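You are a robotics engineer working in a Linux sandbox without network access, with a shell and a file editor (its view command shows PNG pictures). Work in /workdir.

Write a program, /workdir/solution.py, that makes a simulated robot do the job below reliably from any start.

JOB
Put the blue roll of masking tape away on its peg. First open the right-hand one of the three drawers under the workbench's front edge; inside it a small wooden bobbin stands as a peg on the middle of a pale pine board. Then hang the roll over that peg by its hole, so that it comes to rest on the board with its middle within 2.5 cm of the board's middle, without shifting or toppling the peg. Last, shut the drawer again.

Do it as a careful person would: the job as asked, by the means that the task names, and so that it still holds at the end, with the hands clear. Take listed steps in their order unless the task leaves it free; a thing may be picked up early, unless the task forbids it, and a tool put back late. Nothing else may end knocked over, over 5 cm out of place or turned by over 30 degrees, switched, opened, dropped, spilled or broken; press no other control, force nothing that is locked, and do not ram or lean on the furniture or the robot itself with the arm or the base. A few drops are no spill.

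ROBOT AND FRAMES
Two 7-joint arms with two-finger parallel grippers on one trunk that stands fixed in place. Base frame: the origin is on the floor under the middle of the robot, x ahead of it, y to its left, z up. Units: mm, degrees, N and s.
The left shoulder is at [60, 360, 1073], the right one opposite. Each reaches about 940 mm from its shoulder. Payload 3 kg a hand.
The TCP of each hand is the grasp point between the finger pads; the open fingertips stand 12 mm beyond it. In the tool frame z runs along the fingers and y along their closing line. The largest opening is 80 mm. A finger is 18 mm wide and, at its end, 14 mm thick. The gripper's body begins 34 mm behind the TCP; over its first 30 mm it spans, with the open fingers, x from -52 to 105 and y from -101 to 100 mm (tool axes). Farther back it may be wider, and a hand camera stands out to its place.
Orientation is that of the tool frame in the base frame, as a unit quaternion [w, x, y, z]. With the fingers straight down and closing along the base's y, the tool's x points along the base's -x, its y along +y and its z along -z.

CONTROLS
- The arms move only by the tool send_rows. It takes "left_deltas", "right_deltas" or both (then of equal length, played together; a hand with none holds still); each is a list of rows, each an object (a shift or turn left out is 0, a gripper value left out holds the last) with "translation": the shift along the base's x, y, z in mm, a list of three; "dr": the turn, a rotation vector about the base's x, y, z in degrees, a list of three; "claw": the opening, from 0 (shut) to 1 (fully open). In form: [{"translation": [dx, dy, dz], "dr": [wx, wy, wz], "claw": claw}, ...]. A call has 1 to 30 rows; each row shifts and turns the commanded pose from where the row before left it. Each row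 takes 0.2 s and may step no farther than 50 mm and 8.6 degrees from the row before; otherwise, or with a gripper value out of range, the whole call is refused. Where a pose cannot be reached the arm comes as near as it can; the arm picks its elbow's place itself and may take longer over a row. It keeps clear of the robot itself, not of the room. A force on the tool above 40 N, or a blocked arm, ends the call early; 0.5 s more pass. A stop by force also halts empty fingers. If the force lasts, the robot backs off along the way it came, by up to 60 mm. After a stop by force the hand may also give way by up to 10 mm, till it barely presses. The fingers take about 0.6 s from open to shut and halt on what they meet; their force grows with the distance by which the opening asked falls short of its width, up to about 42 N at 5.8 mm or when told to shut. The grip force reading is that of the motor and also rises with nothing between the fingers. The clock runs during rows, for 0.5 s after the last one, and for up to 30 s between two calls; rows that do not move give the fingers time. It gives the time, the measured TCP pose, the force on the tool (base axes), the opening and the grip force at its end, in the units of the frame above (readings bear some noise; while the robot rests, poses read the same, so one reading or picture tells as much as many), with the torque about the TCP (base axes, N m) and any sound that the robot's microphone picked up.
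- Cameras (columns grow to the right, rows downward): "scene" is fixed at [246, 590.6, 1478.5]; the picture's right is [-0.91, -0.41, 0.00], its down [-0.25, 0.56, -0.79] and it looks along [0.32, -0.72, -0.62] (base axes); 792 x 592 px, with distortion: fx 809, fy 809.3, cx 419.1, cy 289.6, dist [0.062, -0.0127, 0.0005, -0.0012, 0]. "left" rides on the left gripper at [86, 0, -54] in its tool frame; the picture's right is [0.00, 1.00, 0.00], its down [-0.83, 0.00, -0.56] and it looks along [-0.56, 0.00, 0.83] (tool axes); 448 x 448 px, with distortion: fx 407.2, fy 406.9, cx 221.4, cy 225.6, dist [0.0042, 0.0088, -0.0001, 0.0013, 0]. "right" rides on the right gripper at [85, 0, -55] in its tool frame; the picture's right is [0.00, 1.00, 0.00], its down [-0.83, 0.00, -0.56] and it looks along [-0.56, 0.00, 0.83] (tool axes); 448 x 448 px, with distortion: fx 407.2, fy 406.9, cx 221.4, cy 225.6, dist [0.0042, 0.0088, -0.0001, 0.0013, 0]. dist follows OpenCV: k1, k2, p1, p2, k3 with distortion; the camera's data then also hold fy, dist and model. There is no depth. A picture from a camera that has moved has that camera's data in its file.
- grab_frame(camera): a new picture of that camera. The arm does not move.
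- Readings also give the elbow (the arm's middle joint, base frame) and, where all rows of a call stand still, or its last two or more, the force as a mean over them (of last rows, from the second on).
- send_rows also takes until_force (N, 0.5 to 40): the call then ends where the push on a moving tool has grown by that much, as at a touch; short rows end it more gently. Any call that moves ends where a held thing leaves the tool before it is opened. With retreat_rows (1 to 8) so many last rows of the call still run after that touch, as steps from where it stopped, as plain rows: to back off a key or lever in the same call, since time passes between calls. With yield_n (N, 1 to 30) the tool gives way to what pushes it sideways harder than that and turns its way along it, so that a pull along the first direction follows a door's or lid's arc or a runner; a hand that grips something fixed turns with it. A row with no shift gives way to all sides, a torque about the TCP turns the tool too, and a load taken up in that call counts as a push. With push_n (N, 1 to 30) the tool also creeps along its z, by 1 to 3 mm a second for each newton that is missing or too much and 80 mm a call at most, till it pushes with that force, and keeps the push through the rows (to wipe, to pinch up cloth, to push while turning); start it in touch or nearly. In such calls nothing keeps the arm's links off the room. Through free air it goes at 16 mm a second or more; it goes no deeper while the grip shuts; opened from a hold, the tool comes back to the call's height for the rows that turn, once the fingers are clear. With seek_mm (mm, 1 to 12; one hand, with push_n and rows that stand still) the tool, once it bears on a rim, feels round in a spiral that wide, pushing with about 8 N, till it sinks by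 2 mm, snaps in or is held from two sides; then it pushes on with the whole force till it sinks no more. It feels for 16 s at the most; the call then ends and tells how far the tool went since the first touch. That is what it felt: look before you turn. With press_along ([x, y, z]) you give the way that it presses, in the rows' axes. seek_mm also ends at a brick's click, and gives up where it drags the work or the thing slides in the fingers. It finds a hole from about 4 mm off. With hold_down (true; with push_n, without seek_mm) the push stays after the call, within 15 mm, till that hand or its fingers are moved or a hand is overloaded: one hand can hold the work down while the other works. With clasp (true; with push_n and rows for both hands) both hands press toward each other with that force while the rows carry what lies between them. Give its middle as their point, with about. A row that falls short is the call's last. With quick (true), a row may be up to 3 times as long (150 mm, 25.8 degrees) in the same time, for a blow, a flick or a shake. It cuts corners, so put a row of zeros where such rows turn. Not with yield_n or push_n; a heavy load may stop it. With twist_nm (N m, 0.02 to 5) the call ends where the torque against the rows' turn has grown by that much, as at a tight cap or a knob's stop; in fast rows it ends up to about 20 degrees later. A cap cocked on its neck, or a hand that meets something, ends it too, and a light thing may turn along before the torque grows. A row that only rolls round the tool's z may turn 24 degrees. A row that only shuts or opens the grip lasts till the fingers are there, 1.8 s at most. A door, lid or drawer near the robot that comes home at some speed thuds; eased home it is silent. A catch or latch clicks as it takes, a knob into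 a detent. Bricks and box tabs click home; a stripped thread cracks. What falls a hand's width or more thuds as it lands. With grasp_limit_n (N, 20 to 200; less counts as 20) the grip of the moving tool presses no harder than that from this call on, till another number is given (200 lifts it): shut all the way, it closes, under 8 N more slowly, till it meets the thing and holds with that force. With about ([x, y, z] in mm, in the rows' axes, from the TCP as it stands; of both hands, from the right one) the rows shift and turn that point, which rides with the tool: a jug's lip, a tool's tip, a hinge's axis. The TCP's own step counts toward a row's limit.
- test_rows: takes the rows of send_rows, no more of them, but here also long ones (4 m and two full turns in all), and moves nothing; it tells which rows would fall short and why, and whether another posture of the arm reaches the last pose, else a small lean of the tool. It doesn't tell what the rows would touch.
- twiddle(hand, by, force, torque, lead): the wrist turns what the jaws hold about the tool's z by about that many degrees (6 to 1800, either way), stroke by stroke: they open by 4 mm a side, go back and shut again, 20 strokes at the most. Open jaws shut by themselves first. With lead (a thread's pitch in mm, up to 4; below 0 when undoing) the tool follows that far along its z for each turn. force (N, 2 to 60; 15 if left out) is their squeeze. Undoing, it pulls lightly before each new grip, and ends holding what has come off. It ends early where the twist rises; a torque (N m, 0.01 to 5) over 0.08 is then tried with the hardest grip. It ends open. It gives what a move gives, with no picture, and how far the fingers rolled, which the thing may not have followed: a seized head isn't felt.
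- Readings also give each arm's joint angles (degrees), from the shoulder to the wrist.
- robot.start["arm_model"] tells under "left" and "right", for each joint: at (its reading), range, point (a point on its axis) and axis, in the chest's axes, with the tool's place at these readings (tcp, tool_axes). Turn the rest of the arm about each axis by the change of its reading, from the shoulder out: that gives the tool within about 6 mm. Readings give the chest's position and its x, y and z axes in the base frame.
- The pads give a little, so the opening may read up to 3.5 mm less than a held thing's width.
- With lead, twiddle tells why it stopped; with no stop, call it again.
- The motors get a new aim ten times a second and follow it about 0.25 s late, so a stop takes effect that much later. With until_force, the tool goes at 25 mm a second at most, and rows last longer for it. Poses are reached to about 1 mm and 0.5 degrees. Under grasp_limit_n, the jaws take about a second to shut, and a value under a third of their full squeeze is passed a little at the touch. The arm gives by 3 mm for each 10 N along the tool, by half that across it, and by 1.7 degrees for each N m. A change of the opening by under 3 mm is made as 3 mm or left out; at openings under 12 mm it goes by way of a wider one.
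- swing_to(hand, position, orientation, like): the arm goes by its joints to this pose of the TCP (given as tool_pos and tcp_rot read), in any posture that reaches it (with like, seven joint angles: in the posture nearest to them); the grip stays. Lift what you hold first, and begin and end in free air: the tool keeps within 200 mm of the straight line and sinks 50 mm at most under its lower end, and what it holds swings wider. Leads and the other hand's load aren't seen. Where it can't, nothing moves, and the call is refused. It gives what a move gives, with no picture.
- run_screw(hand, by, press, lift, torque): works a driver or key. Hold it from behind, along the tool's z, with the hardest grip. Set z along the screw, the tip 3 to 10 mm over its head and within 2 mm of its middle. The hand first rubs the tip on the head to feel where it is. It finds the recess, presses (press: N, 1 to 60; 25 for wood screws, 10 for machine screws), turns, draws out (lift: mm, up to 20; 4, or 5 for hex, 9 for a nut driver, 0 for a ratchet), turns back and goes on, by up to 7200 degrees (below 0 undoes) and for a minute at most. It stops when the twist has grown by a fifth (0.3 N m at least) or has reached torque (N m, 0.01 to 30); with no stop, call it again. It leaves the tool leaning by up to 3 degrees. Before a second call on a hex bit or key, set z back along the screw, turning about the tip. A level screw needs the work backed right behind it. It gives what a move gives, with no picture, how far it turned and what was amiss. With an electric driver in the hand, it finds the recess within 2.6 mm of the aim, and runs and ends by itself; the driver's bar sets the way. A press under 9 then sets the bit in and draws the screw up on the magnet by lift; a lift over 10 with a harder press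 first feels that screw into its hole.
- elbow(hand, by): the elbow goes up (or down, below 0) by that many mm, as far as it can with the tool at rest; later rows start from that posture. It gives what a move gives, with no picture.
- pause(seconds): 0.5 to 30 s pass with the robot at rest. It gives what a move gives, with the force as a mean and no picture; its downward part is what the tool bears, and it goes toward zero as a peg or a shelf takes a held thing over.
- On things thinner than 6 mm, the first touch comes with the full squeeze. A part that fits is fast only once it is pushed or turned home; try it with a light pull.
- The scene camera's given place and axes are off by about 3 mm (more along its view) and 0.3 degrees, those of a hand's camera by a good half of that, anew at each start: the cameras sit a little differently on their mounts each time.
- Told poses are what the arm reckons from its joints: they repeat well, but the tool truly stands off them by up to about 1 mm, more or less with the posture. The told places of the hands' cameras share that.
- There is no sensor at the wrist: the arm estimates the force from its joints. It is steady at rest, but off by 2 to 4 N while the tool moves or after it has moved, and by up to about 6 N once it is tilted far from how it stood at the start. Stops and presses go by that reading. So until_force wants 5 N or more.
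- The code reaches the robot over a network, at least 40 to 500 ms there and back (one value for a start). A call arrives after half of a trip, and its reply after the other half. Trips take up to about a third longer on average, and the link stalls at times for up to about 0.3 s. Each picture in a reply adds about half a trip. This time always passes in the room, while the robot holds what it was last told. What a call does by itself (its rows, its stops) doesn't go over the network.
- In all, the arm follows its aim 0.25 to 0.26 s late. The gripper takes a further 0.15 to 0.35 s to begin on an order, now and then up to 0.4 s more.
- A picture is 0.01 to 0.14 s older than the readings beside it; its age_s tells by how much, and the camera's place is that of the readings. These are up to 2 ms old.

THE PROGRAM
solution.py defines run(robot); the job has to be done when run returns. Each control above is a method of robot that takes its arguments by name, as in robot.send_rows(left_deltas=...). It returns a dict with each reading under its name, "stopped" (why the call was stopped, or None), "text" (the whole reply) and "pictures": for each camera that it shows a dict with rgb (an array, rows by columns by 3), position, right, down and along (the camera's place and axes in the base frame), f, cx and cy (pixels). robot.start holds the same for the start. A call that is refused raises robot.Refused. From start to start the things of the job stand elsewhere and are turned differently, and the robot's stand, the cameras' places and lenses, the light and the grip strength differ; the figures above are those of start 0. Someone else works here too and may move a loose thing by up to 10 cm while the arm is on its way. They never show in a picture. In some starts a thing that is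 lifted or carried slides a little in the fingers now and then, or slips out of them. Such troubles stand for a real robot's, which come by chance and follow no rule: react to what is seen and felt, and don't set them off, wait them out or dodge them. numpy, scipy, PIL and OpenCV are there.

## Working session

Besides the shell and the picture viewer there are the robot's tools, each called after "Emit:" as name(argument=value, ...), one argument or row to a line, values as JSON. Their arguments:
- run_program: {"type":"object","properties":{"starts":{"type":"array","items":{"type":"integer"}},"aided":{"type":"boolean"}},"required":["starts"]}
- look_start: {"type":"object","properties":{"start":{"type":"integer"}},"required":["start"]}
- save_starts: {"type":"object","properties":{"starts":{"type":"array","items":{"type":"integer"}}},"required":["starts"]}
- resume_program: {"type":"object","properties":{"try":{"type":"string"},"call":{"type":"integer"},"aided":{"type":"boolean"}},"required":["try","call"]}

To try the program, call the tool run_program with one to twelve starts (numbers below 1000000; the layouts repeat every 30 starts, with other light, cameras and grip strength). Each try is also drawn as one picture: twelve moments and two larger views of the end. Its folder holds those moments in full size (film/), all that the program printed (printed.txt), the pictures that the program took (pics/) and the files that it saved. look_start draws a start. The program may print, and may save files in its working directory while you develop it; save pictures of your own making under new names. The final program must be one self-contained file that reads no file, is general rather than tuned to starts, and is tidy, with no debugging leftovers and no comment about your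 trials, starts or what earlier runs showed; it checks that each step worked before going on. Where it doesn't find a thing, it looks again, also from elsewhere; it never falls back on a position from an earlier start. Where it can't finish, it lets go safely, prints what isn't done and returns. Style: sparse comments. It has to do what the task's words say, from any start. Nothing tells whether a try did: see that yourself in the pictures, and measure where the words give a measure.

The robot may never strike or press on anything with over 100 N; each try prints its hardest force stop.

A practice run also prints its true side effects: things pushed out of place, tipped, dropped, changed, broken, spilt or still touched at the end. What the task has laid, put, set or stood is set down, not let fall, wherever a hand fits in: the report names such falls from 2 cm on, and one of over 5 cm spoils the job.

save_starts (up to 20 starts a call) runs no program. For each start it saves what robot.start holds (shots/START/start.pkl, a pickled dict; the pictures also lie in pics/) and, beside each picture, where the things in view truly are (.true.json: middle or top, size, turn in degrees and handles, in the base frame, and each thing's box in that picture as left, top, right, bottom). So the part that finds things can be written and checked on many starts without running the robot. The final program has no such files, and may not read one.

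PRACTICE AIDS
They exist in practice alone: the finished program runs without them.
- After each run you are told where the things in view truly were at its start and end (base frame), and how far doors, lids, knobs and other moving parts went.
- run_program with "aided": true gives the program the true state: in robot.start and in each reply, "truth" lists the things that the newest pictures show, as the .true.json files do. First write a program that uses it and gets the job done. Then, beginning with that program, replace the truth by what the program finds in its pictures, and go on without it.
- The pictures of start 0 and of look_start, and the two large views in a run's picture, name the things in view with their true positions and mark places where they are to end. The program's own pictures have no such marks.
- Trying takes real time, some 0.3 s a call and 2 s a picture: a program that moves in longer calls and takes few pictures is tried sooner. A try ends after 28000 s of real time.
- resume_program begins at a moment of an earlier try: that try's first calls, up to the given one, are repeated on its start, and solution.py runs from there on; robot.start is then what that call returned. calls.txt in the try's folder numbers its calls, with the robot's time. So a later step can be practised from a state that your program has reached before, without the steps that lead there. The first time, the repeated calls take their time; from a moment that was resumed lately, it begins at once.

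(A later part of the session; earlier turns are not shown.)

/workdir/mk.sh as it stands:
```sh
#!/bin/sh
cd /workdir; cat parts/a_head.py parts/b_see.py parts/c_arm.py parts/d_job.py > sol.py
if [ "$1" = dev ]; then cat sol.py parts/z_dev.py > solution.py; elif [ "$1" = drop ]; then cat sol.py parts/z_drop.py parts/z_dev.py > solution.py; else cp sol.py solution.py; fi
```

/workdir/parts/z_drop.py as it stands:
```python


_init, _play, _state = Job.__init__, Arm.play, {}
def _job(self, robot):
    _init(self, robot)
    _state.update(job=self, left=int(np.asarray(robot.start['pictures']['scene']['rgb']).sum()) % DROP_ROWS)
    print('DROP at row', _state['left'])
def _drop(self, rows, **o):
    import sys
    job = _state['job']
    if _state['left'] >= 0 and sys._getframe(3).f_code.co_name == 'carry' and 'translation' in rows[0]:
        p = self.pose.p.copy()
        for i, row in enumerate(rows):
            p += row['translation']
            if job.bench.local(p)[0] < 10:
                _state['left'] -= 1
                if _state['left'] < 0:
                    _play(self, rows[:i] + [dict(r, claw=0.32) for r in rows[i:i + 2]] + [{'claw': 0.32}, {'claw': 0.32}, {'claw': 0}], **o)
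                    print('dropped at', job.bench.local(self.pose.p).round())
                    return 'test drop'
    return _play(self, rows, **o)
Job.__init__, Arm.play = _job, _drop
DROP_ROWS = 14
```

Emit:
run_program(
  starts=[144,145,146,147,148,149,171,159,156,164,173,176],
)

```text
start 144: the program ran to its end; ended at 266 s after 163 calls; force stops 0; side effects: none; picture: runs/020_start144/film.png
truly, at the start (base frame, mm): right bench drawer middle [868.0, -43.0, 704.0], slid to 0.0 (shut 0.0, open 359.0); masking tape middle [819.0, 89.0, 864.0], turned -134.0 degrees
truly, at the end (base frame, mm): right bench drawer middle [868.0, -43.0, 704.0], slid to -0.0 (shut 0.0, open 359.0); masking tape middle [944.0, -148.0, 705.0], turned -175.0 degrees; pine shelf blank middle [942.0, -159.0, 680.0], turned -4.0 degrees; beech bobbin middle [942.0, -159.0, 710.0], turned -94.0 degrees
truly, parts that move: right bench drawer slides from 0 (shut) to 359 (open) mm: 0 at the start, 0 to 358.7 on the way, -0 at the end; second screw thread slides from 0 (shut) to 12 (open) mm: 0 at the start, 0 to 0 on the way, 0 at the end; second brass screw turns from 0 (shut) to 2160 (open) degrees: 0 at the start, 0 to 0 on the way, 0 at the end; screw thread slides from 0 (shut) to 12 (open) mm: 0 at the start, 0 to 0 on the way, 0 at the end; brass screw turns from 0 (shut) to 2160 (open) degrees: 0 at the start, 0 to 0 on the way, 0 at the end; walnut peg slides from 0 (shut) to 22 (open) mm: 0 at the start, 0 to 0 on the way, 0 at the end; second wire nail slides from 0 (shut) to 22 (open) mm: 0 at the start, 0 to 0 on the way, 0 at the end
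Looking for the roll again: the roll is no longer where it was.
Looking for the roll again: the left arm did not get through (fell short).
The roll hangs on its peg and the drawer is shut.

start 145: the program ran to its end; ended at 200 s after 119 calls; force stops 0; side effects: none; picture: runs/020_start145/film.png
truly, at the start (base frame, mm): right bench drawer middle [820.0, 12.0, 721.0], slid to 0.0 (shut 0.0, open 359.0); masking tape middle [684.0, 168.0, 881.0], turned -56.0 degrees
truly, at the end (base frame, mm): right bench drawer middle [820.0, 12.0, 721.0], slid to -0.0 (shut 0.0, open 359.0); masking tape middle [835.0, -88.0, 722.0], turned -61.0 degrees; pine shelf blank middle [835.0, -100.0, 697.0], turned -5.0 degrees; beech bobbin middle [835.0, -100.0, 728.0], turned -95.0 degrees
truly, parts that move: right bench drawer slides from 0 (shut) to 359 (open) mm: 0 at the start, 0 to 358.3 on the way, -0 at the end; second screw thread slides from 0 (shut) to 12 (open) mm: 0 at the start, 0 to 0 on the way, 0 at the end; screw thread slides from 0 (shut) to 12 (open) mm: 0 at the start, 0 to 0 on the way, 0 at the end; middle bench drawer slides from 0 (shut) to 359 (open) mm: 0 at the start, 0 to 0 on the way, 0 at the end; walnut peg slides from 0 (shut) to 22 (open) mm: 0 at the start, 0 to 0 on the way, 0 at the end
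The roll hangs on its peg and the drawer is shut.

start 146: the program ran to its end; ended at 255 s after 124 calls; force stops 0; side effects: none; picture: runs/020_start146/film.png
truly, at the start (base frame, mm): right bench drawer middle [947.0, 139.0, 721.0], slid to 0.0 (shut 0.0, open 359.0); masking tape middle [891.0, 5.0, 882.0], turned -78.0 degrees
truly, at the end (base frame, mm): right bench drawer middle [947.0, 139.0, 721.0], slid to -0.0 (shut 0.0, open 359.0); masking tape middle [1076.0, 46.0, 723.0], turned -110.0 degrees; pine shelf blank middle [1080.0, 35.0, 698.0], turned 2.0 degrees; beech bobbin middle [1080.0, 35.0, 728.0], turned -88.0 degrees
truly, parts that move: right bench drawer slides from 0 (shut) to 359 (open) mm: 0 at the start, 0 to 358.3 on the way, -0 at the end; second screw thread slides from 0 (shut) to 12 (open) mm: 0 at the start, 0 to 0 on the way, 0 at the end; screw thread slides from 0 (shut) to 12 (open) mm: 0 at the start, 0 to 0 on the way, 0 at the end; brass screw turns from 0 (shut) to 2160 (open) degrees: 0 at the start, 0 to 0 on the way, 0 at the end; second brass screw turns from 0 (shut) to 2160 (open) degrees: 0 at the start, 0 to 0 on the way, 0 at the end
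The roll hangs on its peg and the drawer is shut.

start 147: the program ran to its end; ended at 245 s after 142 calls; force stops 0; side effects: none; picture: runs/020_start147/film.png
truly, at the start (base frame, mm): right bench drawer middle [827.0, 59.0, 704.0], slid to 0.0 (shut 0.0, open 359.0); masking tape middle [774.0, 50.0, 865.0], turned -121.0 degrees
truly, at the end (base frame, mm): right bench drawer middle [827.0, 59.0, 704.0], slid to -0.0 (shut 0.0, open 359.0); masking tape middle [939.0, -44.0, 706.0], turned -109.0 degrees; pine shelf blank middle [940.0, -56.0, 681.0], turned -2.0 degrees; beech bobbin middle [940.0, -56.0, 711.0], turned -92.0 degrees
truly, parts that move: right bench drawer slides from 0 (shut) to 359 (open) mm: 0 at the start, 0 to 358.8 on the way, -0 at the end; second screw thread slides from 0 (shut) to 12 (open) mm: 0 at the start, 0 to 0 on the way, 0 at the end; second brass screw turns from 0 (shut) to 2160 (open) degrees: 0 at the start, 0 to 0 on the way, 0 at the end; screw thread slides from 0 (shut) to 12 (open) mm: 0 at the start, 0 to 0 on the way, 0 at the end; brass screw turns from 0 (shut) to 2160 (open) degrees: 0 at the start, 0 to 0 on the way, 0 at the end
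Looking for the roll again: the right arm did not get through (stopped in row 1 (right hand): the held thing left the tool).
The roll hangs on its peg and the drawer is shut.

start 148: the program ran to its end; ended at 280 s after 146 calls; force stops 0; side effects: none; picture: runs/020_start148/film.png
truly, at the start (base frame, mm): right bench drawer middle [862.0, 44.0, 705.0], slid to 0.0 (shut 0.0, open 359.0); masking tape middle [780.0, 67.0, 865.0], turned -169.0 degrees
truly, at the end (base frame, mm): right bench drawer middle [862.0, 44.0, 705.0], slid to -0.0 (shut 0.0, open 359.0); masking tape middle [864.0, -55.0, 706.0], turned -166.0 degrees; pine shelf blank middle [863.0, -66.0, 681.0], turned 0.0 degrees
truly, parts that move: right bench drawer slides from 0 (shut) to 359 (open) mm: 0 at the start, 0 to 358.8 on the way, -0 at the end; second screw thread slides from 0 (shut) to 12 (open) mm: 0 at the start, 0 to 0 on the way, 0 at the end; second brass screw turns from 0 (shut) to 2160 (open) degrees: 0 at the start, 0 to 0 on the way, 0 at the end; screw thread slides from 0 (shut) to 12 (open) mm: 0 at the start, 0 to 0 on the way, 0 at the end; brass screw turns from 0 (shut) to 2160 (open) degrees: 0 at the start, 0 to 0 on the way, 0 at the end; walnut peg slides from 0 (shut) to 22 (open) mm: 0 at the start, 0 to 0 on the way, 0 at the end
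Looking for the roll again: the left arm did not get through (stopped in row 7 (left hand): the held thing left the tool).
The roll hangs on its peg and the drawer is shut.

start 149: the program ran to its end; ended at 232 s after 138 calls; force stops 0; side effects: none; picture: runs/020_start149/film.png
truly, at the start (base frame, mm): right bench drawer middle [834.0, -162.0, 705.0], slid to 0.0 (shut 0.0, open 359.0); masking tape middle [644.0, -188.0, 865.0], turned 155.0 degrees; pencilled beech rail middle [805.0, -497.0, 865.0], turned -40.0 degrees; cherry panel middle [921.0, -334.0, 861.0], turned -125.0 degrees
truly, at the end (base frame, mm): right bench drawer middle [834.0, -162.0, 705.0], slid to -0.0 (shut 0.0, open 359.0); masking tape middle [838.0, -293.0, 706.0], turned 157.0 degrees; pine shelf blank middle [831.0, -301.0, 681.0], turned -38.0 degrees; beech bobbin middle [831.0, -301.0, 711.0], turned -128.0 degrees
truly, parts that move: right bench drawer slides from 0 (shut) to 359 (open) mm: 0 at the start, 0 to 358.5 on the way, -0 at the end
Looking for the roll again: the roll is no longer where it was.
The roll hangs on its peg and the drawer is shut.

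start 171: the program ran to its end; ended at 228 s after 122 calls; force stops 1, the hardest at 40 N; side effects: none; picture: runs/020_start171/film.png
truly, at the start (base frame, mm): right bench drawer middle [817.0, -33.0, 706.0], slid to 0.0 (shut 0.0, open 359.0); masking tape middle [685.0, 22.0, 866.0], turned 37.0 degrees
truly, at the end (base frame, mm): right bench drawer middle [817.0, -33.0, 706.0], slid to -0.0 (shut 0.0, open 359.0); masking tape middle [934.0, -143.0, 707.0], turned 51.0 degrees; pine shelf blank middle [940.0, -155.0, 682.0], turned -5.0 degrees; beech bobbin middle [940.0, -155.0, 712.0], turned -95.0 degrees
truly, parts that move: right bench drawer slides from 0 (shut) to 359 (open) mm: 0 at the start, 0 to 358.8 on the way, -0 at the end; second screw thread slides from 0 (shut) to 12 (open) mm: 0 at the start, 0 to 0 on the way, 0 at the end; screw thread slides from 0 (shut) to 12 (open) mm: 0 at the start, 0 to 0 on the way, 0 at the end; second brass screw turns from 0 (shut) to 2160 (open) degrees: 0 at the start, 0 to 0 on the way, 0 at the end; brass screw turns from 0 (shut) to 2160 (open) degrees: 0 at the start, 0 to 0 on the way, 0 at the end; walnut peg slides from 0 (shut) to 22 (open) mm: 0 at the start, 0 to 0 on the way, 0 at the end
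The roll hangs on its peg and the drawer is shut.

start 159: the program ran to its end; ended at 211 s after 121 calls; force stops 0; side effects: none; picture: runs/020_start159/film.png
truly, at the start (base frame, mm): right bench drawer middle [873.0, -34.0, 718.0], slid to 0.0 (shut 0.0, open 359.0); masking tape middle [711.0, -219.0, 878.0], turned 157.0 degrees
truly, at the end (base frame, mm): right bench drawer middle [873.0, -34.0, 718.0], slid to -0.0 (shut 0.0, open 359.0); masking tape middle [994.0, -141.0, 719.0], turned 146.0 degrees; pine shelf blank middle [1007.0, -150.0, 694.0], turned -3.0 degrees; beech bobbin middle [1007.0, -150.0, 724.0], turned -93.0 degrees
truly, parts that move: right bench drawer slides from 0 (shut) to 359 (open) mm: 0 at the start, 0 to 358.8 on the way, -0 at the end; second screw thread slides from 0 (shut) to 12 (open) mm: 0 at the start, 0 to 0 on the way, 0 at the end; screw thread slides from 0 (shut) to 12 (open) mm: 0 at the start, 0 to 0 on the way, 0 at the end; second brass screw turns from 0 (shut) to 2160 (open) degrees: 0 at the start, 0 to 0 on the way, 0 at the end
The roll hangs on its peg and the drawer is shut.

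start 156: the program ran to its end; ended at 319 s after 201 calls; force stops 0; side effects: none; picture: runs/020_start156/film.png
truly, at the start (base frame, mm): right bench drawer middle [776.0, 108.0, 712.0], slid to 0.0 (shut 0.0, open 359.0); masking tape middle [686.0, 342.0, 872.0], turned -26.0 degrees; walnut peg middle [855.0, 432.0, 910.0], slid to 0.0 (shut 0.0, open 22.0); brass screw middle [912.0, 314.0, 915.0], turned to 0.0 degrees (shut 0.0, open 2160.0); oak frame rail middle [850.0, 487.0, 880.0], turned -84.0 degrees; pencilled beech rail middle [987.0, -153.0, 872.0], turned 4.0 degrees
truly, at the end (base frame, mm): right bench drawer middle [776.0, 108.0, 712.0], slid to -0.0 (shut 0.0, open 359.0); masking tape middle [898.0, 21.0, 713.0], turned 44.0 degrees; pine shelf blank middle [899.0, 10.0, 688.0], turned 6.0 degrees; beech bobbin middle [899.0, 10.0, 719.0], turned -84.0 degrees
truly, parts that move: right bench drawer slides from 0 (shut) to 359 (open) mm: 0 at the start, 0 to 357 on the way, -0 at the end; walnut peg slides from 0 (shut) to 22 (open) mm: 0 at the start, 0 to 0 on the way, 0 at the end; brass screw turns from 0 (shut) to 2160 (open) degrees: 0 at the start, 0 to 0 on the way, 0 at the end; second screw thread slides from 0 (shut) to 12 (open) mm: 0 at the start, 0 to 0 on the way, 0 at the end; second brass screw turns from 0 (shut) to 2160 (open) degrees: 0 at the start, 0 to 0 on the way, 0 at the end; screw thread slides from 0 (shut) to 12 (open) mm: 0 at the start, 0 to 0 on the way, 0 at the end; middle bench drawer slides from 0 (shut) to 359 (open) mm: 0 at the start, 0 to 0 on the way, 0 at the end; second wire nail slides from 0 (shut) to 22 (open) mm: 0 at the start, 0 to 0 on the way,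 0 at the end
Looking for the roll again: the roll is no longer where it was.
Looking for the roll again: no arm reaches there.
Looking for the roll again: the roll has slid to the fingertips.
The roll hangs on its peg and the drawer is shut.

start 164: the program ran to its end; ended at 311 s after 143 calls; force stops 0; side effects: none; picture: runs/020_start164/film.png
truly, at the start (base frame, mm): right bench drawer middle [852.0, 7.0, 713.0], slid to 0.0 (shut 0.0, open 359.0); masking tape middle [776.0, -195.0, 873.0], turned -33.0 degrees; walnut peg middle [992.0, 310.0, 911.0], slid to 0.0 (shut 0.0, open 22.0); second brass screw middle [1018.0, 120.0, 916.0], turned to 0.0 degrees (shut 0.0, open 2160.0); brass screw middle [1025.0, 184.0, 916.0], turned to 0.0 degrees (shut 0.0, open 2160.0); second screw thread middle [1018.0, 120.0, 908.0], slid to 0.0 (shut 0.0, open 12.0); screw thread middle [1025.0, 184.0, 908.0], slid to 0.0 (shut 0.0, open 12.0); brass hinge leaf middle [1025.0, 151.0, 904.0], turned -96.0 degrees; hinge board middle [1022.0, 152.0, 880.0], turned -96.0 degrees
truly, at the end (base frame, mm): right bench drawer middle [852.0, 7.0, 713.0], slid to -0.0 (shut 0.0, open 359.0); masking tape middle [794.0, -141.0, 714.0], turned -22.0 degrees; pine shelf blank middle [791.0, -150.0, 689.0], turned -6.0 degrees; beech bobbin middle [791.0, -152.0, 719.0], turned -96.0 degrees; cork block middle [730.0, 5.0, 694.0], turned -97.0 degrees
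truly, parts that move: right bench drawer slides from 0 (shut) to 359 (open) mm: 0 at the start, 0 to 358.8 on the way, -0 at the end; walnut peg slides from 0 (shut) to 22 (open) mm: 0 at the start, 0 to 0 on the way, 0 at the end; second brass screw turns from 0 (shut) to 2160 (open) degrees: 0 at the start, 0 to 0 on the way, 0 at the end; brass screw turns from 0 (shut) to 2160 (open) degrees: 0 at the start, 0 to 0 on the way, 0 at the end; second screw thread slides from 0 (shut) to 12 (open) mm: 0 at the start, 0 to 0 on the way, 0 at the end; screw thread slides from 0 (shut) to 12 (open) mm: 0 at the start, 0 to 0 on the way, 0 at the end
Looking for the roll again: the roll is no longer where it was.
The roll hangs on its peg and the drawer is shut.

start 173: the program ran to its end; ended at 236 s after 124 calls; force stops 0; side effects: none; picture: runs/020_start173/film.png
truly, at the start (base frame, mm): right bench drawer middle [844.0, 340.0, 717.0], slid to 0.0 (shut 0.0, open 359.0); masking tape middle [759.0, 311.0, 877.0], turned -133.0 degrees; walnut peg middle [697.0, 639.0, 915.0], slid to 0.0 (shut 0.0, open 22.0); oak frame rail middle [657.0, 677.0, 884.0], turned -44.0 degrees
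truly, at the end (base frame, mm): right bench drawer middle [844.0, 340.0, 717.0], slid to -0.0 (shut 0.0, open 359.0); masking tape middle [999.0, 359.0, 718.0], turned -67.0 degrees; pine shelf blank middle [1010.0, 351.0, 693.0], turned 46.0 degrees; beech bobbin middle [1010.0, 351.0, 723.0], turned -44.0 degrees; walnut peg middle [697.0, 639.0, 915.0], slid to 0.0 (shut 0.0, open 22.0); oak frame rail middle [657.0, 677.0, 884.0], turned -44.0 degrees; second wire nail middle [582.0, 815.0, 926.0], slid to 0.0 (shut 0.0, open 22.0); crate slat middle [546.0, 850.0, 905.0], turned -44.0 degrees; wire nail middle [511.0, 885.0, 926.0], slid to 0.0 (shut 0.0, open 22.0)
truly, parts that move: right bench drawer slides from 0 (shut) to 359 (open) mm: 0 at the start, 0 to 357.8 on the way, -0 at the end; walnut peg slides from 0 (shut) to 22 (open) mm: 0 at the start, 0 to 0 on the way, 0 at the end; second wire nail slides from 0 (shut) to 22 (open) mm: 0 at the start, 0 to 0 on the way, 0 at the end; wire nail slides from 0 (shut) to 22 (open) mm: 0 at the start, 0 to 0 on the way, 0 at the end; second brass screw turns from 0 (shut) to 2160 (open) degrees: 0 at the start, 0 to 0 on the way, 0 at the end; brass screw turns from 0 (shut) to 2160 (open) degrees: 0 at the start, 0 to 0 on the way, 0 at the end
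The roll hangs on its peg and the drawer is shut.

start 176: the program ran to its end; ended at 230 s after 124 calls; force stops 0; side effects: none; picture: runs/020_start176/film.png
truly, at the start (base frame, mm): right bench drawer middle [947.0, 139.0, 719.0], slid to 0.0 (shut 0.0, open 359.0); masking tape middle [891.0, 5.0, 879.0], turned -78.0 degrees
truly, at the end (base frame, mm): right bench drawer middle [947.0, 139.0, 719.0], slid to -0.0 (shut 0.0, open 359.0); masking tape middle [1076.0, 45.0, 720.0], turned -114.0 degrees; pine shelf blank middle [1080.0, 35.0, 695.0], turned 2.0 degrees; beech bobbin middle [1080.0, 35.0, 725.0], turned -88.0 degrees
truly, parts that move: right bench drawer slides from 0 (shut) to 359 (open) mm: 0 at the start, 0 to 358.6 on the way, -0 at the end; second screw thread slides from 0 (shut) to 12 (open) mm: 0 at the start, 0 to 0 on the way, 0 at the end; second brass screw turns from 0 (shut) to 2160 (open) degrees: 0 at the start, 0 to 0 on the way, 0 at the end; screw thread slides from 0 (shut) to 12 (open) mm: 0 at the start, 0 to 0 on the way, 0 at the end; brass screw turns from 0 (shut) to 2160 (open) degrees: 0 at the start, 0 to 0 on the way, 0 at the end
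The roll hangs on its peg and the drawer is shut.
```

```bash
cd /workdir && ./mk.sh && wc -l solution.py && awk 'length>120' solution.py && cat solution.py
```

```text
1127 solution.py
"""Opens the right-hand bench drawer, hangs the blue roll on the peg in it and shuts the drawer.

Lengths are mm and angles degrees. The bench frame has its origin in the middle of the shut
drawer's handle bar, x into the bench, y to the left and z up; the drawer frame slides with the bar.
"""
from functools import partial
from itertools import chain, product

import cv2
import numpy as np
from scipy.optimize import minimize
from scipy.spatial.transform import Rotation

X, Y, Z = np.eye(3)
DOWN = np.diag([-1.0, 1.0, -1.0])

# Sizes of the furniture and the things, in the bench and drawer frames.
TOP_Z, TOP_UNDER_Z, END_Y = 137.0, 76.0, -401.0
FACE_X, FACE_Y, FACE_LOW_Z, FACE_TOP_Z = 36.0, 241.5, -54.0, 70.0
INNER_X, INNER_Y, BACK_X, WALL_Z, FLOOR_Z = 58.0, 228.0, 450.0, 58.0, -46.0
POST_Y, BAR_R = 56.0, 5.0
BOARD_Z, BOARD_HALF, BLOCKS_Z = -21.0, (95.0, 65.0), -11.0
PEG_R, PEG_H = 15.0, 36.0
ROLL_R, CORE_R, HOLE_R, ROLL_H = 56.0, 41.0, 38.0, 25.0
WIDE_OPEN, HALF_OPEN = 360.0, 176.0
HIGH_Z = TOP_Z + 190

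# In the tool frame: the middle of the square finger pads, and half their side.
PAD_Z, PAD_HALF = 3.0, 9.0

# In the base frame: the robot's stand, the left hand when parked, and the heights between which the top is looked for.
STAND = ([-220, -510, 0], [160, 510, 740])
PARKED_HAND = ([290, 400, 1115], [450, 600, 1450])
TOP_HEIGHTS = 800.0, 920.0


class Trouble(Exception):
    """A step did not work."""


# Geometry

def turn(axis, degrees):
    x, y, z = axis
    cross = np.array([[0, -z, y], [z, 0, -x], [-y, x, 0]])
    a = np.radians(degrees)
    return np.eye(3) + np.sin(a) * cross + (1 - np.cos(a)) * cross @ cross


def rotvec(matrix):
    return Rotation.from_matrix(matrix).as_rotvec(degrees=True)


def rotmat(vector):
    return Rotation.from_rotvec(vector, degrees=True).as_matrix()


def norm(v):
    return np.linalg.norm(v, axis=-1)


def gap_to_box(points, radii, low, high):
    out = np.maximum(np.array(low) - points, points - np.array(high))
    return (norm(np.maximum(out, 0)) + np.minimum(out.max(axis=1), 0) - radii).min()


class Pose:
    def __init__(self, p, R=np.eye(3)):
        self.p, self.R = np.array(p, float), R

    def __call__(self, points):
        return np.asarray(points) @ self.R.T + self.p

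    def __matmul__(self, other):
        return Pose(self(other.p), self.R @ other.R)

    def inverse(self):
        return Pose(-self.p @ self.R, self.R.T)

    def local(self, points):
        return (np.asarray(points) - self.p) @ self.R

    def shifted(self, by):
        return Pose(self.p + by, self.R)

    def at_height(self, z):
        return Pose([self.p[0], self.p[1], z], self.R)

    def way_to(self, other):
        return other.p - self.p, rotvec(other.R @ self.R.T)

    def toward(self, other, part):
        shift, spin = self.way_to(other)
        return Pose(self.p + part * shift, rotmat(part * spin) @ self.R)

    def near(self, other, mm, degrees):
        shift, spin = self.way_to(other)
        return norm(shift) < mm and norm(spin) < degrees

    @property
    def yaw(self):
        return np.degrees(np.arctan2(-self.R[0, 1], self.R[1, 1]))

    @property
    def tilt(self):
        return np.degrees(np.arccos(np.clip(self.R[2, 2], -1, 1)))


def level(x, y, z, yaw):
    return Pose([x, y, z], turn(Z, yaw))


def fingers_down(x, y, z, yaw=0.0, lean=0.0):
    return Pose([x, y, z], turn(Z, yaw) @ turn(Y, -lean) @ DOWN)


# Pictures

class View:
    def __init__(self, picture, tool=None, width=0.0):
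        self.eye = Pose(picture["position"], np.array([picture[k] for k in ("right", "down", "along")], float).T)
        self.focus = np.array([picture["f"], picture.get("fy", picture["f"])])
        self.middle = np.array([picture["cx"], picture["cy"]])
        self.dist = np.array(picture.get("dist", np.zeros(5)), float)
        self.tones = np.log(cv2.GaussianBlur(np.asarray(picture["rgb"], np.float32), (0, 0), 0.7) + 10)
        self.slopes = {}
        self.free = np.ones(self.tones.shape[:2], np.uint8)
        if tool is not None:
            for side in (-1, 1):
                finger = product((-12, 12), (side * (width / 2 - 3), side * (width / 2 + 30)), (-35, 15))
                self.paint(self.free, tool(list(finger)), 0)
        red, green, blue = np.moveaxis(self.tones, -1, 0)
        self.blue = np.uint8((blue - red > 0.25) & (blue - green > 0.12))
        sheen = cv2.dilate(self.blue, np.ones((61, 61), np.uint8)) & (blue > red)
        self.telling = self.blue | (self.free > sheen)

    def project(self, points):
        local = self.eye.local(points)
        depth = np.maximum(local[..., 2], 1.0)
        x, y = local[..., 0] / depth, local[..., 1] / depth
        k1, k2, p1, p2, k3 = self.dist
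        r2 = x * x + y * y
        bend = r2 * (k1 + r2 * (k2 + r2 * k3))
        warp = np.stack([x * bend + 2 * p1 * x * y + p2 * (r2 + 2 * x * x),
                         y * bend + 2 * p2 * x * y + p1 * (r2 + 2 * y * y)], -1)
        return (np.stack([x, y], -1) + warp * (r2 < 1)[..., None]) * self.focus + self.middle

    def at_height(self, pixels, z):
        lens = np.array([[self.focus[0], 0, self.middle[0]], [0, self.focus[1], self.middle[1]], [0, 0, 1]])
        flat = cv2.undistortPoints(np.array(pixels, float).reshape(-1, 1, 2), lens, self.dist)[:, 0]
        rays = np.c_[flat, np.ones(len(flat))] @ self.eye.R.T
        return self.eye.p + rays * ((z - self.eye.p[2]) / rays[:, 2:])

    def paint(self, canvas, points, value):
        pixels = np.clip(self.project(points), -4000, 4000)
        cv2.fillConvexPoly(canvas, cv2.convexHull(np.round(pixels * 8).astype(np.int32)), value, shift=3)

    def shows(self, pixels):
        size = np.array(self.free.shape[::-1])
        at = np.clip(pixels, 0, size - 1).astype(int)
        return (pixels > 3).all(-1) & (pixels < size - 4).all(-1) & (self.free[at[..., 1], at[..., 0]] > 0)

    def trace(self, edges, pose, solids=(), shifts=np.zeros(3)):
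        """Pixels, normals and weights of a model's edges; what the solids hide has no weight."""
        points = pose(edges[:, :3] + shifts[..., None, :])
        along = edges[:, 3:6] @ pose.R.T
        across = np.cross(along, points - self.eye.p)
        points = points + across / norm(across)[..., None] * edges[:, 6:]
        pixels = self.project(points)
        stride = self.project(points + along / 10) - pixels
        length = norm(stride) + 1e-9
        seen = self.shows(pixels)
        for low, high in solids:
            local = pose.local(points)
            sight = pose.local(self.eye.p) - local + 1e-9
            a, b = (np.add(low, 1) - local) / sight, (np.add(high, -1) - local) / sight
            seen &= np.maximum(np.minimum(a, b).max(-1), 0) > np.maximum(a, b).min(-1)
        return pixels, stride[..., ::-1] * [1, -1] / length[..., None], seen * np.minimum(2.5 * length, 1)

    def contrast(self, pixels, normals, blur):
        """How steeply the colour changes across, and not along, edges at these pixels."""
        if blur not in self.slopes:
            red, green, blue = np.moveaxis(cv2.GaussianBlur(self.tones, (0, 0), blur), -1, 0)
            layers = np.dstack([(red + green + blue) / 3, red - blue]) * np.hypot(blur, 1.2)
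            self.slopes[blur] = np.dstack(np.gradient(layers, axis=(1, 0))).astype(np.float32)
        slopes = cv2.remap(self.slopes[blur], np.clip(pixels, -9, 9999).astype(np.float32), None, cv2.INTER_LINEAR)
        du, dv, nu, nv = slopes[..., :2], slopes[..., 2:], normals[..., :1], normals[..., 1:]
        return np.maximum(norm(du * nu + dv * nv) - 1.5 * norm(du * nv - dv * nu), 0)


# Edge models: each row holds a point, the step to the next, and an offset sideways to the line of sight.

def line(a, b, spacing=10.0, offset=0.0):
    n = int(norm(np.subtract(b, a)) / spacing) + 1
    return np.c_[np.linspace(a, b, n), np.tile(np.subtract(b, a) / n, (n, 1)), np.full(n, offset)]


def rod(a, b):
    return np.r_[line(a, b, 4, BAR_R), line(a, b, 4, -BAR_R)]


def circle(radius, z, n=48):
    a = np.linspace(0, 2 * np.pi, n, endpoint=False)
    spokes = np.c_[np.cos(a), np.sin(a), 0 * a]
    return np.c_[radius * spokes + z * Z, np.cross(Z, spokes) * 2 * np.pi * radius / n, 0 * a]


def rectangle(x, y):
    corners = [[x, y, 0], [x, -y, 0], [-x, -y, 0], [-x, y, 0], [x, y, 0]]
    return np.vstack([line(a, b, 6) for a, b in zip(corners, corners[1:])])


TOP = ([0, END_Y, TOP_UNDER_Z], [900, 4000, TOP_Z])
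OVER_TOP = ([-30, END_Y, TOP_Z - 30], [600, 800, TOP_Z + 80])
OVER_FLOOR = ([-320, -INNER_Y, FLOOR_Z - 15], [70, INNER_Y, TOP_UNDER_Z])
FACE = ([FACE_X, -FACE_Y, FACE_LOW_Z], [FACE_X + 14, FACE_Y, FACE_TOP_Z])
HANDLE = np.vstack([rod([1, -42, 0], [1, 42, 0])] + [rod([13, y, 0], [FACE_X - 3, y, 0]) for y in (-POST_Y, POST_Y)])
RIGHT_END = np.vstack([line([0, END_Y, TOP_Z], end, 6) for end in ([300, END_Y, TOP_Z], [0, END_Y, TOP_UNDER_Z])]
                      + [line([40, y, FACE_TOP_Z], [40, y, -600]) for y in (-350, -263)])
FRONT = np.vstack([line([0, END_Y, z], [0, 1000, z]) for z in (TOP_Z, TOP_UNDER_Z)]
                  + [line([FACE_X, -FACE_Y, FACE_LOW_Z], [FACE_X, 740, FACE_LOW_Z])]
                  + [line([FACE_X, y, FACE_LOW_Z], [FACE_X, y, FACE_TOP_Z], 6) for y in (-FACE_Y, FACE_Y, 262)])
BENCH = np.r_[HANDLE, RIGHT_END, FRONT]
RIM = np.vstack([line([x, -INNER_Y, z], [x, INNER_Y, z]) for x, z in ((FACE_X, FACE_TOP_Z), (INNER_X, WALL_Z))]
                + [line([INNER_X, side * y, WALL_Z], [BACK_X, side * y, WALL_Z])
                   for side in (-1, 1) for y in (INNER_Y, INNER_Y + 8)])
DRAWER = np.r_[HANDLE, RIM]
BOARD = rectangle(*BOARD_HALF)
PEG = np.r_[circle(PEG_R, PEG_H), circle(PEG_R, 0)[10:39]]
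DRUM = np.r_[circle(ROLL_R, ROLL_H / 2), circle(ROLL_R, -ROLL_H / 2)][:, :3]
CORE = circle(CORE_R, ROLL_H / 2)[:, :3]


def grid(xs, ys):
    return np.array(list(product(xs, ys, [0.0])))


def scan(views, edges, pose, shifts, blur, solids=()):
    """The score of the best of these shifts, and the pose shifted by it."""
    scores = 0
    for view in views:
        pixels, normals, weights = view.trace(edges, pose, solids, shifts)
        contrast = view.contrast(pixels, normals, blur)
        scores = scores + (weights * (contrast / (contrast + 0.05) - 0.2)).sum(-1)
    return scores.max(), pose @ Pose(shifts[scores.argmax()])


def nearest_edges(view, edges, pose, solids, reach):
    steps = np.arange(-reach, reach + 0.1, 0.25)[:, None]
    pixels, normals, weights = view.trace(edges, pose, solids)
    contrast = view.contrast(pixels + steps[..., None] * normals, normals, 1.0)
    peaks = contrast * (contrast > np.roll(contrast, 1, 0)) * (contrast >= np.roll(contrast, -1, 0))
    peaks[[0, -1]] = 0
    quality = peaks / (peaks + 0.02)
    best = (quality * np.exp(-0.5 * (steps / reach) ** 2)).argmax(0)
    return pixels + steps[best] * normals, normals, weights, quality[best, range(len(best))]


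def snap(views, edges, pose, loose, reaches, solids=()):
    """Fits pose to the nearest edges; its x, y, z and yaw may give by about loose.

    Also gives, for each edge sample, how much of it was in view and how much was matched.
    """
    def misses(change):
        pixels = np.array([view.trace(edges, pose @ level(*change))[0] for view in views])
        return ((pixels - targets) * normals).sum(-1)

    best, stiffness = np.zeros(4), np.diag(np.power(loose, -2.0))
    for reach in reaches:
        found = [nearest_edges(view, edges, pose @ level(*best), solids, reach) for view in views]
        targets, normals, weights, quality = map(np.array, zip(*found))
        for _ in range(3):
            miss = misses(best)
            slope = np.stack([misses(best + step / 10) - miss for step in np.eye(4)], -1).reshape(-1, 4) * 10
            pull = slope.T * (weights * quality ** 2 / (1 + (3 * miss / reach) ** 2)).ravel() / 10
            best = best - np.linalg.solve(pull @ slope + stiffness, pull @ miss.ravel() + stiffness @ best)
    matched = weights * (quality > 0.4) * (np.abs(misses(best)) < 2.5)
    return pose @ level(*best), weights.sum(0), matched.sum(0)


def convincing(seen, matched, least):
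    return matched.sum() > max(least, 0.55 * seen.sum())


def long_lines(view):
    grey = np.clip((cv2.GaussianBlur(view.tones, (0, 0), 1.2) - 2.3) * 78, 0, 255).astype(np.uint8)
    outline = cv2.Canny(grey, 12, 30, L2gradient=True) * view.free
    for _ in range(6):
        lines = cv2.HoughLines(outline, 1.5, np.pi / 720, 70)
        if lines is None:
            return
        rho, theta = lines.reshape(-1, 2)[0]
        pixels = np.argwhere(outline)[:, ::-1]
        pixels = pixels[np.abs(pixels @ [np.cos(theta), np.sin(theta)] - rho) < 2.5]
        outline[pixels[:, 1], pixels[:, 0]] = 0
        yield pixels.mean(0) + np.outer([-50, 50], np.linalg.eigh(np.cov(pixels.T))[1][:, 1])


def fit_bench(views, guess):
    """A score and the bench frame near guess; no frame unless the handle and the right end both show."""
    pose, seen, matched = snap(views, BENCH, guess, (30, 30, 30, 5), (10, 6, 4, 4), [TOP])
    parts = np.s_[:len(HANDLE)], np.s_[len(HANDLE):-len(FRONT)]
    sure = all(convincing(seen[part], matched[part], 25) for part in parts)
    return (matched - 0.35 * seen).sum(), pose if sure else None


def find_bench(views):
    """Tries each long line as the top's front edge and slides the bench along it."""
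    fronts = []
    for view in views:
        for ends in long_lines(view):
            low, high = (view.at_height(ends, z) - TOP_Z * Z for z in TOP_HEIGHTS)
            dx, dy, _ = low[1] - low[0]
            frame = level(0, 0, 0, np.degrees(np.arctan(-dx / (dy + 1e-9))))
            shifts = np.linspace(frame.local(low[0]), frame.local(high[0]), 40)
            shifts[:, 1] = frame.local(view.eye.p)[1] - 250
            fronts.append(scan(views, FRONT, frame, shifts, 2.0))
    fits = [(0, None)]
    for _, pose in sorted(fronts, key=lambda front: -front[0])[:5]:
        pose = pose @ Pose(Y * (pose.local(np.zeros(3))[1] - 1000))
        fits.append(fit_bench(views, scan(views, BENCH, pose, grid([0], range(0, 2000, 4)), 2.5, [TOP])[1]))
    return max(fits, key=lambda fit: fit[0])[1]


def find_opening(view, bench):
    def solids(opening):
        return [FACE, np.add(TOP, X * opening)]

    sideways = grid([0], (-4, 0, 4))
    opening = max(range(-10, 370, 2),
                  key=lambda o: scan([view], DRAWER, bench @ Pose(-X * o), sideways, 1.5, solids(o))[0])
    pose, seen, matched = snap([view], DRAWER, bench @ Pose(-X * opening), (10, 5, 2, 0.5), (5, 3, 3), solids(opening))
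    if convincing(seen, matched, 40) and convincing(seen[:len(HANDLE)], matched[:len(HANDLE)], 30):
        return -bench.local(pose.p)[0]
    return None


def find_board(view, drawer):
    """The middle of the board's top."""
    places = grid(range(140, 400, 3), range(-165, 166, 3))
    _, pose = scan([view], np.r_[BOARD, PEG[::3]], drawer @ Pose(Z * BOARD_Z), places, 2.5)
    pose, seen, matched = snap([view], BOARD, pose, (10, 10, 3, 5), (8, 4, 4))
< truncated lines 345-805 >
...       self.friction = max(self.friction, abs(arm.force @ self.bench.R @ X))

    def creep(self, arm, grip, goal, extra=8.0):
        """Slides the drawer slowly toward goal, until that takes extra newtons more than the runners do."""
        applied = np.sign(goal - self.opening) * arm.force @ self.bench.R @ X
        step = max(0.8, abs(goal - self.opening) / 28)
        self.track(arm, grip, goal, step=step, until_force=float(np.clip(self.friction + extra - applied, 5, 40)))

    def go_to_handle(self, place, goal):
        """Brings a hand above the handle that can take it to goal with its fingers at this place."""
        ways = []
        for (skew, flip), pitch in product(((0, 1), (0, -1), (-20, 1), (20, -1), (-32, 1), (32, -1)), (6, 0)):
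            at = partial(self.at_handle, skew=skew, flip=flip, pitch=pitch)
            sliding = [at(opening, place) for opening in np.linspace(self.opening, goal, 4)]
            poses = self.off_handle(at, self.opening)[::-1] + sliding + self.off_handle(at, goal)
            ways.append((abs(skew) / 5, at, poses))
        arm, q, at = self.choose(ways, opening=min(goal, self.opening))
        self.begin(arm, q)
        return arm, at

    def close_on_handle(self, arm, at, places, widths, expected):
        for place in places:
            arm.jaws(widths[0])
            arm.move(at(self.opening, place), step=5, until_force=15)
            arm.close(*widths[1:])
            if abs(arm.width - expected) < 3:
                return
        raise Trouble("the fingers missed the handle")

    def pull_handle(self, arm, at, goal):
        self.close_on_handle(arm, at, (0.1, 0.6, -0.4), (52, 32, 24, 18, 13, 0), 2 * BAR_R)
        # The felt height of the bar corrects the bench frame along the cameras' line of sight.
        self.bench = self.bench @ Pose(self.bench.local(arm.pose.p)[2] * (Z - 0.7 * X))
        self.close_on_handle(arm, at, (1.2, 1.5), (20, 0), 0)
        self.drag(arm, partial(at, place=1), goal)

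    def push_handle(self, arm, at):
        arm.move(at(self.opening + 6, -1), step=5, until_force=30)
        self.drag(arm, partial(at, place=-1), 12)
        for extra in (8, 12):
            self.creep(arm, partial(at, place=-1), -15, extra)
        if self.opening > 6:
            raise Trouble("the drawer did not come home")
        self.opening = 0.0

    def slide_by_handle(self, goal):
        arm, at = self.go_to_handle(1.2 if goal else -1, goal)
        arm.jaws(52 if goal else 0)
        try:
            near, clear, up = self.off_handle(at, self.opening)
            arm.move(up.shifted(-Z * 120))
            arm.move(clear, near, step=5, until_force=15)
            if goal:
                self.pull_handle(arm, at, goal)
            else:
                self.push_handle(arm, at)
        finally:
            if goal:
                arm.ease()
                arm.jaws(max(arm.width, 20))
            near, clear, up = self.off_handle(at, self.opening)
            arm.try_move(near, clear, step=10)
            arm.move(up)

    def slide_by_wall(self, goal):
        ways = []
        for y, yaw in product((0, -100, 100), (90, -90)):
            grip = partial(self.on_wall, y=y, yaw=yaw)
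            first, last = grip(self.opening), grip(goal)
            ways.append((abs(y) / 50, grip, [self.high(first), first, last, self.high(last)]))
        arm, q, grip = self.choose(ways, opening=min(goal, self.opening))
        self.begin(arm, q)
        arm.jaws(60)
        try:
            arm.move(grip(self.opening).shifted(Z * 40))
            arm.move(grip(self.opening), step=5, until_force=10)
            arm.close(34, 28, 24, 20, 0)
            if not 10 < arm.width < 27:
                raise Trouble("the fingers missed the drawer's front")
            if self.drag(arm, grip, min(goal, WIDE_OPEN - 10)):
                raise Trouble("the drawer sticks")
            if goal > WIDE_OPEN - 10:
                self.creep(arm, grip, goal)
        finally:
            arm.ease()
            arm.jaws(60)
            arm.move(self.high(arm.pose))

    def slide_to(self, goal):
        reason = "the drawer did not stay where it was put"
        for _ in range(3):
            try:
                if goal:
                    if self.opening < HALF_OPEN - 20:
                        self.slide_by_handle(HALF_OPEN)
                    self.slide_by_wall(goal)
                else:
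                    if self.opening > HALF_OPEN + 10:
                        self.slide_by_wall(HALF_OPEN)
                    self.slide_by_handle(0)
            except Trouble as trouble:
                reason = trouble
                print(f"Looking at the drawer again: {trouble}.")
            self.check_opening()
            if abs(self.opening - goal) < (12 if goal else 1):
                return
        raise Trouble(reason)

    def open_drawer(self):
        self.locate_bench()
        corners = [[x, side * y, 0] for x, y in ((-BAR_R, POST_Y), (FACE_X, FACE_Y)) for side in (-1, 1)]
        goal = WIDE_OPEN
        while goal > HALF_OPEN and gap_to_box(self.drawer(goal)(corners), 0, *STAND) < 12:
            goal -= 2
        self.slide_to(goal)

    def shut_drawer(self):
        self.board = self.peg = None
        self.slide_to(0)

    # The roll: held by its wall on the side that faces the drawer's middle

    @property
    def grip_side(self):
        return 1 if self.bench.local(self.peg.p)[1] < 0 else -1

    def on_peg(self):
        """Ends for the roll as (cost, pose); each leaves room for the inner finger beside the peg."""
        x, y, z = self.bench.local(self.peg.p)
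        ends = []
        for yaw, short in ((0, 0), (10, 2), (-10, 0), (-21, -3), (21, 3), (21, 8), (21, 13), (30, 13), (21, 16)):
            aside = self.grip_side * min(11.5, 21 - short)
            end = level(x - short, y + aside, z + ROLL_H / 2, self.grip_side * yaw)
            ends.append((abs(yaw) / 6 + max(short - 3, 0), self.bench @ end))
        return ends

    def on_top(self):
        ends = []
        for y, yaw, slant in product((0, -120, 120), range(-135, 181, 45), (0, -25, 25)):
            end = Pose([80, y, TOP_Z], turn(Z, yaw) @ turn(Y, slant))
            ends.append((abs(y) / 50 + abs(yaw) / 30 + abs(slant) / 3, self.bench @ end.shifted(Z * half_height(end))))
        return ends

    def routes(self, tool, hold, ends):
        """For each end its cost and the tool's poses on a low way there, passing the top's edge well off the peg."""
        def passage(place):
            return TOP_Z + 20 if place[2] > TOP_Z else BOARD_Z + PEG_H + 26

        start, grip = tool @ hold, hold.inverse()
        a = self.bench.local(start.p)
        lifted = self.raised(tool, passage(a) + half_height(start) - a[2])
        for cost, end in ends:
            b = self.bench.local(end.p)
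            places = [[b[0], b[1], passage(b)]]
            if passage(a) != passage(b):
                x = min(a[0], b[0], -ROLL_R - 20)
                y = self.bench.local(self.peg.p)[1] + self.grip_side * 120
                places = [[x, y, passage(a)], [x, y, passage(b)]] + places
            rolls = [Pose(self.bench(place) + Z * half_height(end), end.R) for place in places] + [end]
            poses = [roll @ grip for roll in rolls]
            midway = self.bench.inverse() @ lifted.toward(poses[0], 0.5) @ hold
            if gap_to_box(midway(DRUM), 0, *TOP) > 3:
                yield cost, [lifted] + poses

    def plan_pick(self, roll, ends, styles, least_gap):
        grips = []
        for side, spin, lean in styles:
            depth = max(7 - abs(lean) / 8, 3)
            hold = fingers_down(0, side * (ROLL_R + HOLE_R) / 2, ROLL_H / 2 - depth, lean=lean).inverse()
            grip = roll @ level(0, 0, 0, spin) @ hold.inverse()
            near = grip @ Pose(-Z * 100)
            if all(norm(grip([-27 * Y, 27 * Y]) - spot).min() > 34 for spot in self.no_room + [self.peg(25 * Z)]):
                cost = abs(lean - 12) / 4
                rank = cost - comfort(0, self.clearance(hand_balls(near, grip)))
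                grips.append((rank, cost, spin, hold, [self.high(near), near, grip]))
        ways = []
        for _, cost, spin, hold, approach in sorted(grips, key=lambda grip: grip[0])[:80]:
            for end_cost, carried in self.routes(approach[-1], hold, ends):
                twist = norm(approach[-1].way_to(carried[-1])[1])
                if twist < 125:
                    ways.append((cost + end_cost + twist / 15, (spin, hold), approach + carried))
        return self.choose(ways, least_gap=least_gap)

    def pick(self, arm, roll, spin, hold):
        """Closes in on the roll, looking again until it lies still, and grips it."""
        planned, gaps = roll, [100, 40]
        grip = level(0, 0, 0, spin) @ hold.inverse()
        arm.jaws(42)
        for _ in range(6):
            arm.move(roll @ grip @ Pose(-Z * gaps[0]), step=25)
            before = roll
            roll = find_roll(self.side_views + [arm.look()], self.bench, 0.6 if self.side_views else 0.75)
            if not roll or not roll.near(planned, 35, 12):
                self.stray = roll
                raise Trouble("the roll is no longer where it was")
            if roll.near(before, 3, 6):
                gaps.pop(0)
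            if not gaps:
                break
        else:
            raise Trouble("the roll does not lie still")
        goal = roll @ grip
        arm.try_move(goal, step=5, until_force=8)
        if not arm.pose.near(goal, 5, 5):
            self.no_room.append(goal(-27 * np.sign(hold.p[1]) * Y))
            raise Trouble("the fingers met something on the way to the roll")
        arm.jaws(28, 0)

    def check_hold(self, arm, hold):
        """The roll's pose in the tool frame, as the hand's camera sees it."""
        roll = arm.width > 10 and find_held_roll(arm.look(), arm.pose @ hold)
        if not roll or roll.local(arm.pose.p)[2] > ROLL_H / 2 + 16:
            raise Trouble("the roll is not in the fingers")
        return arm.pose.inverse() @ roll

    def plan_carry(self, arm, hold, ends):
        ways = [(cost, poses, poses) for cost, poses in self.routes(arm.pose, hold, ends)]
        return self.choose(ways, [arm], from_here=True, least_gap=3)[2]

    def touch_down(self, arm, end):
        arm.try_move(end.shifted(Z * 9), step=4, until_force=7)
        for force in (5, 8):
            stopped = arm.try_move(end.shifted(-Z * 10), step=1, until_force=force)
            if arm.width < 10:
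                raise Trouble("the roll is not in the fingers")
            if not stopped or arm.pose.p[2] < end.p[2] + 6:
                return True
        return False

    def carry(self, arm, hold, ends):
        """Sets the roll down at one of ends, planning anew when it has slid in the fingers."""
        way, first = [], None
        for _ in range(16):
            seen = self.check_hold(arm, hold)
            first = first or seen
            if seen.p[2] > first.p[2] + 10 and self.bench.local(arm.pose.p)[0] > ROLL_R:
                raise Trouble("the roll has slid to the fingertips")
            if not way or not seen.near(hold, 4, 4):
                hold = seen
                way = self.plan_carry(arm, hold, ends)
                while len(way) > 1 and arm.pose.near(way[0], 2, 2):
                    way.pop(0)
            if len(way) > 1:
                care = {"until_force": 15} if (arm.pose @ hold).tilt > 20 else {}
                arm.move(way.pop(0), step=18, **care)
            elif self.touch_down(arm, way.pop()):
                return
            else:
                break
        raise Trouble("the roll could not be set down")

    def plan_move(self, roll):
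        """A grip that takes the roll to the peg or, where there is none, to a handier place on the top."""
        try:
            styles = product([self.grip_side], range(-90, 91, 15), (0, 12, 22, 28, 33))
            arm, q, (spin, hold) = self.plan_pick(roll, self.on_peg(), styles, least_gap=7)
            self.see_peg(self.look_from(self.over(self.peg), [arm]))
            return arm, q, spin, hold, self.on_peg()
        except Trouble:
            styles = product((1, -1), range(-175, 180, 10), range(-60, 61, 5))
            arm, q, (spin, hold) = self.plan_pick(roll, self.on_top(), styles, least_gap=3)
            return arm, q, spin, hold, self.on_top()

    def move_roll(self, roll, arm, q, spin, hold, ends):
        self.begin(arm, q)
        try:
            self.pick(arm, roll, spin, hold)
            try:
                self.carry(arm, hold, ends)
            except Trouble:
                self.put_back(arm, hold)
                raise
        finally:
            if 5 < arm.width < 30:
                arm.jaws(max(arm.width, 18) + 9)
            self.withdraw(arm, lift=np.clip(BOARD_Z + 70 - self.bench.local(arm.pose.p)[2], 5, 75))

    def put_back(self, arm, hold):
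        """Lays a roll that is still held on the top or, failing that, on what is right below it."""
        try:
            self.carry(arm, hold, self.on_top())
        except Trouble:
            if arm.width > 10:
                arm.try_move(arm.pose.at_height(self.bench.p[2] + FLOOR_Z), step=4, until_force=6)

    def hangs(self, roll):
        x, y, z = self.board.local(roll.p)
        over_peg = norm(self.peg.local(roll.p)[:2]) < HOLE_R
        return over_peg and np.hypot(x, y) < 24 and abs(z - ROLL_H / 2) < 13 and roll.tilt < 6

    def hang_roll(self):
        self.locate_peg()
        roll = find_roll([View(self.robot.grab_frame(camera="scene")["pictures"]["scene"])], self.bench)
        reason = "the roll did not come to rest round the peg"
        for _ in range(12):
            roll, self.stray = self.locate_roll(self.stray or roll), None
            plan = self.plan_move(roll)
            try:
                self.move_roll(roll, *plan)
            except Trouble as trouble:
                reason = trouble
                print(f"Looking for the roll again: {trouble}.")
            view = self.look_from(self.over(self.peg))
            roll = find_roll([view], self.bench)
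            if roll and self.hangs(roll):
                peg = find_peg(view, self.board)
                if not peg or not peg.near(self.peg, 8, 180):
                    print("The peg does not seem to stand where it did.")
                return
            self.see_peg(view)
        raise Trouble(reason)


def run(robot):
    job = Job(robot)
    steps = [("open the drawer", job.open_drawer),
             ("hang the roll on the peg", job.hang_roll),
             ("shut the drawer", job.shut_drawer)]
    for done, (_, step) in enumerate(steps):
        try:
            step()
        except Trouble as trouble:
            print(f"Stopped: {trouble}. Not done: {', '.join(name for name, _ in steps[done:])}.")
            return
    print("The roll hangs on its peg and the drawer is shut.")
```

```bash
cd /workdir && ls runs | tail -15 && for s in 144 156 171; do echo == $s; cat runs/020_start$s/printed.txt | head -40; done
```

```text
019_start123
019_start134
019_start142
020_start144
020_start145
020_start146
020_start147
020_start148
020_start149
020_start156
020_start159
020_start164
020_start171
020_start173
020_start176
== 144
Looking for the roll again: the roll is no longer where it was.
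Looking for the roll again: the left arm did not get through (fell short).
The roll hangs on its peg and the drawer is shut.
== 156
Looking for the roll again: the roll is no longer where it was.
Looking for the roll again: no arm reaches there.
Looking for the roll again: the roll has slid to the fingertips.
The roll hangs on its peg and the drawer is shut.
== 171
The roll hangs on its peg and the drawer is shut.
```

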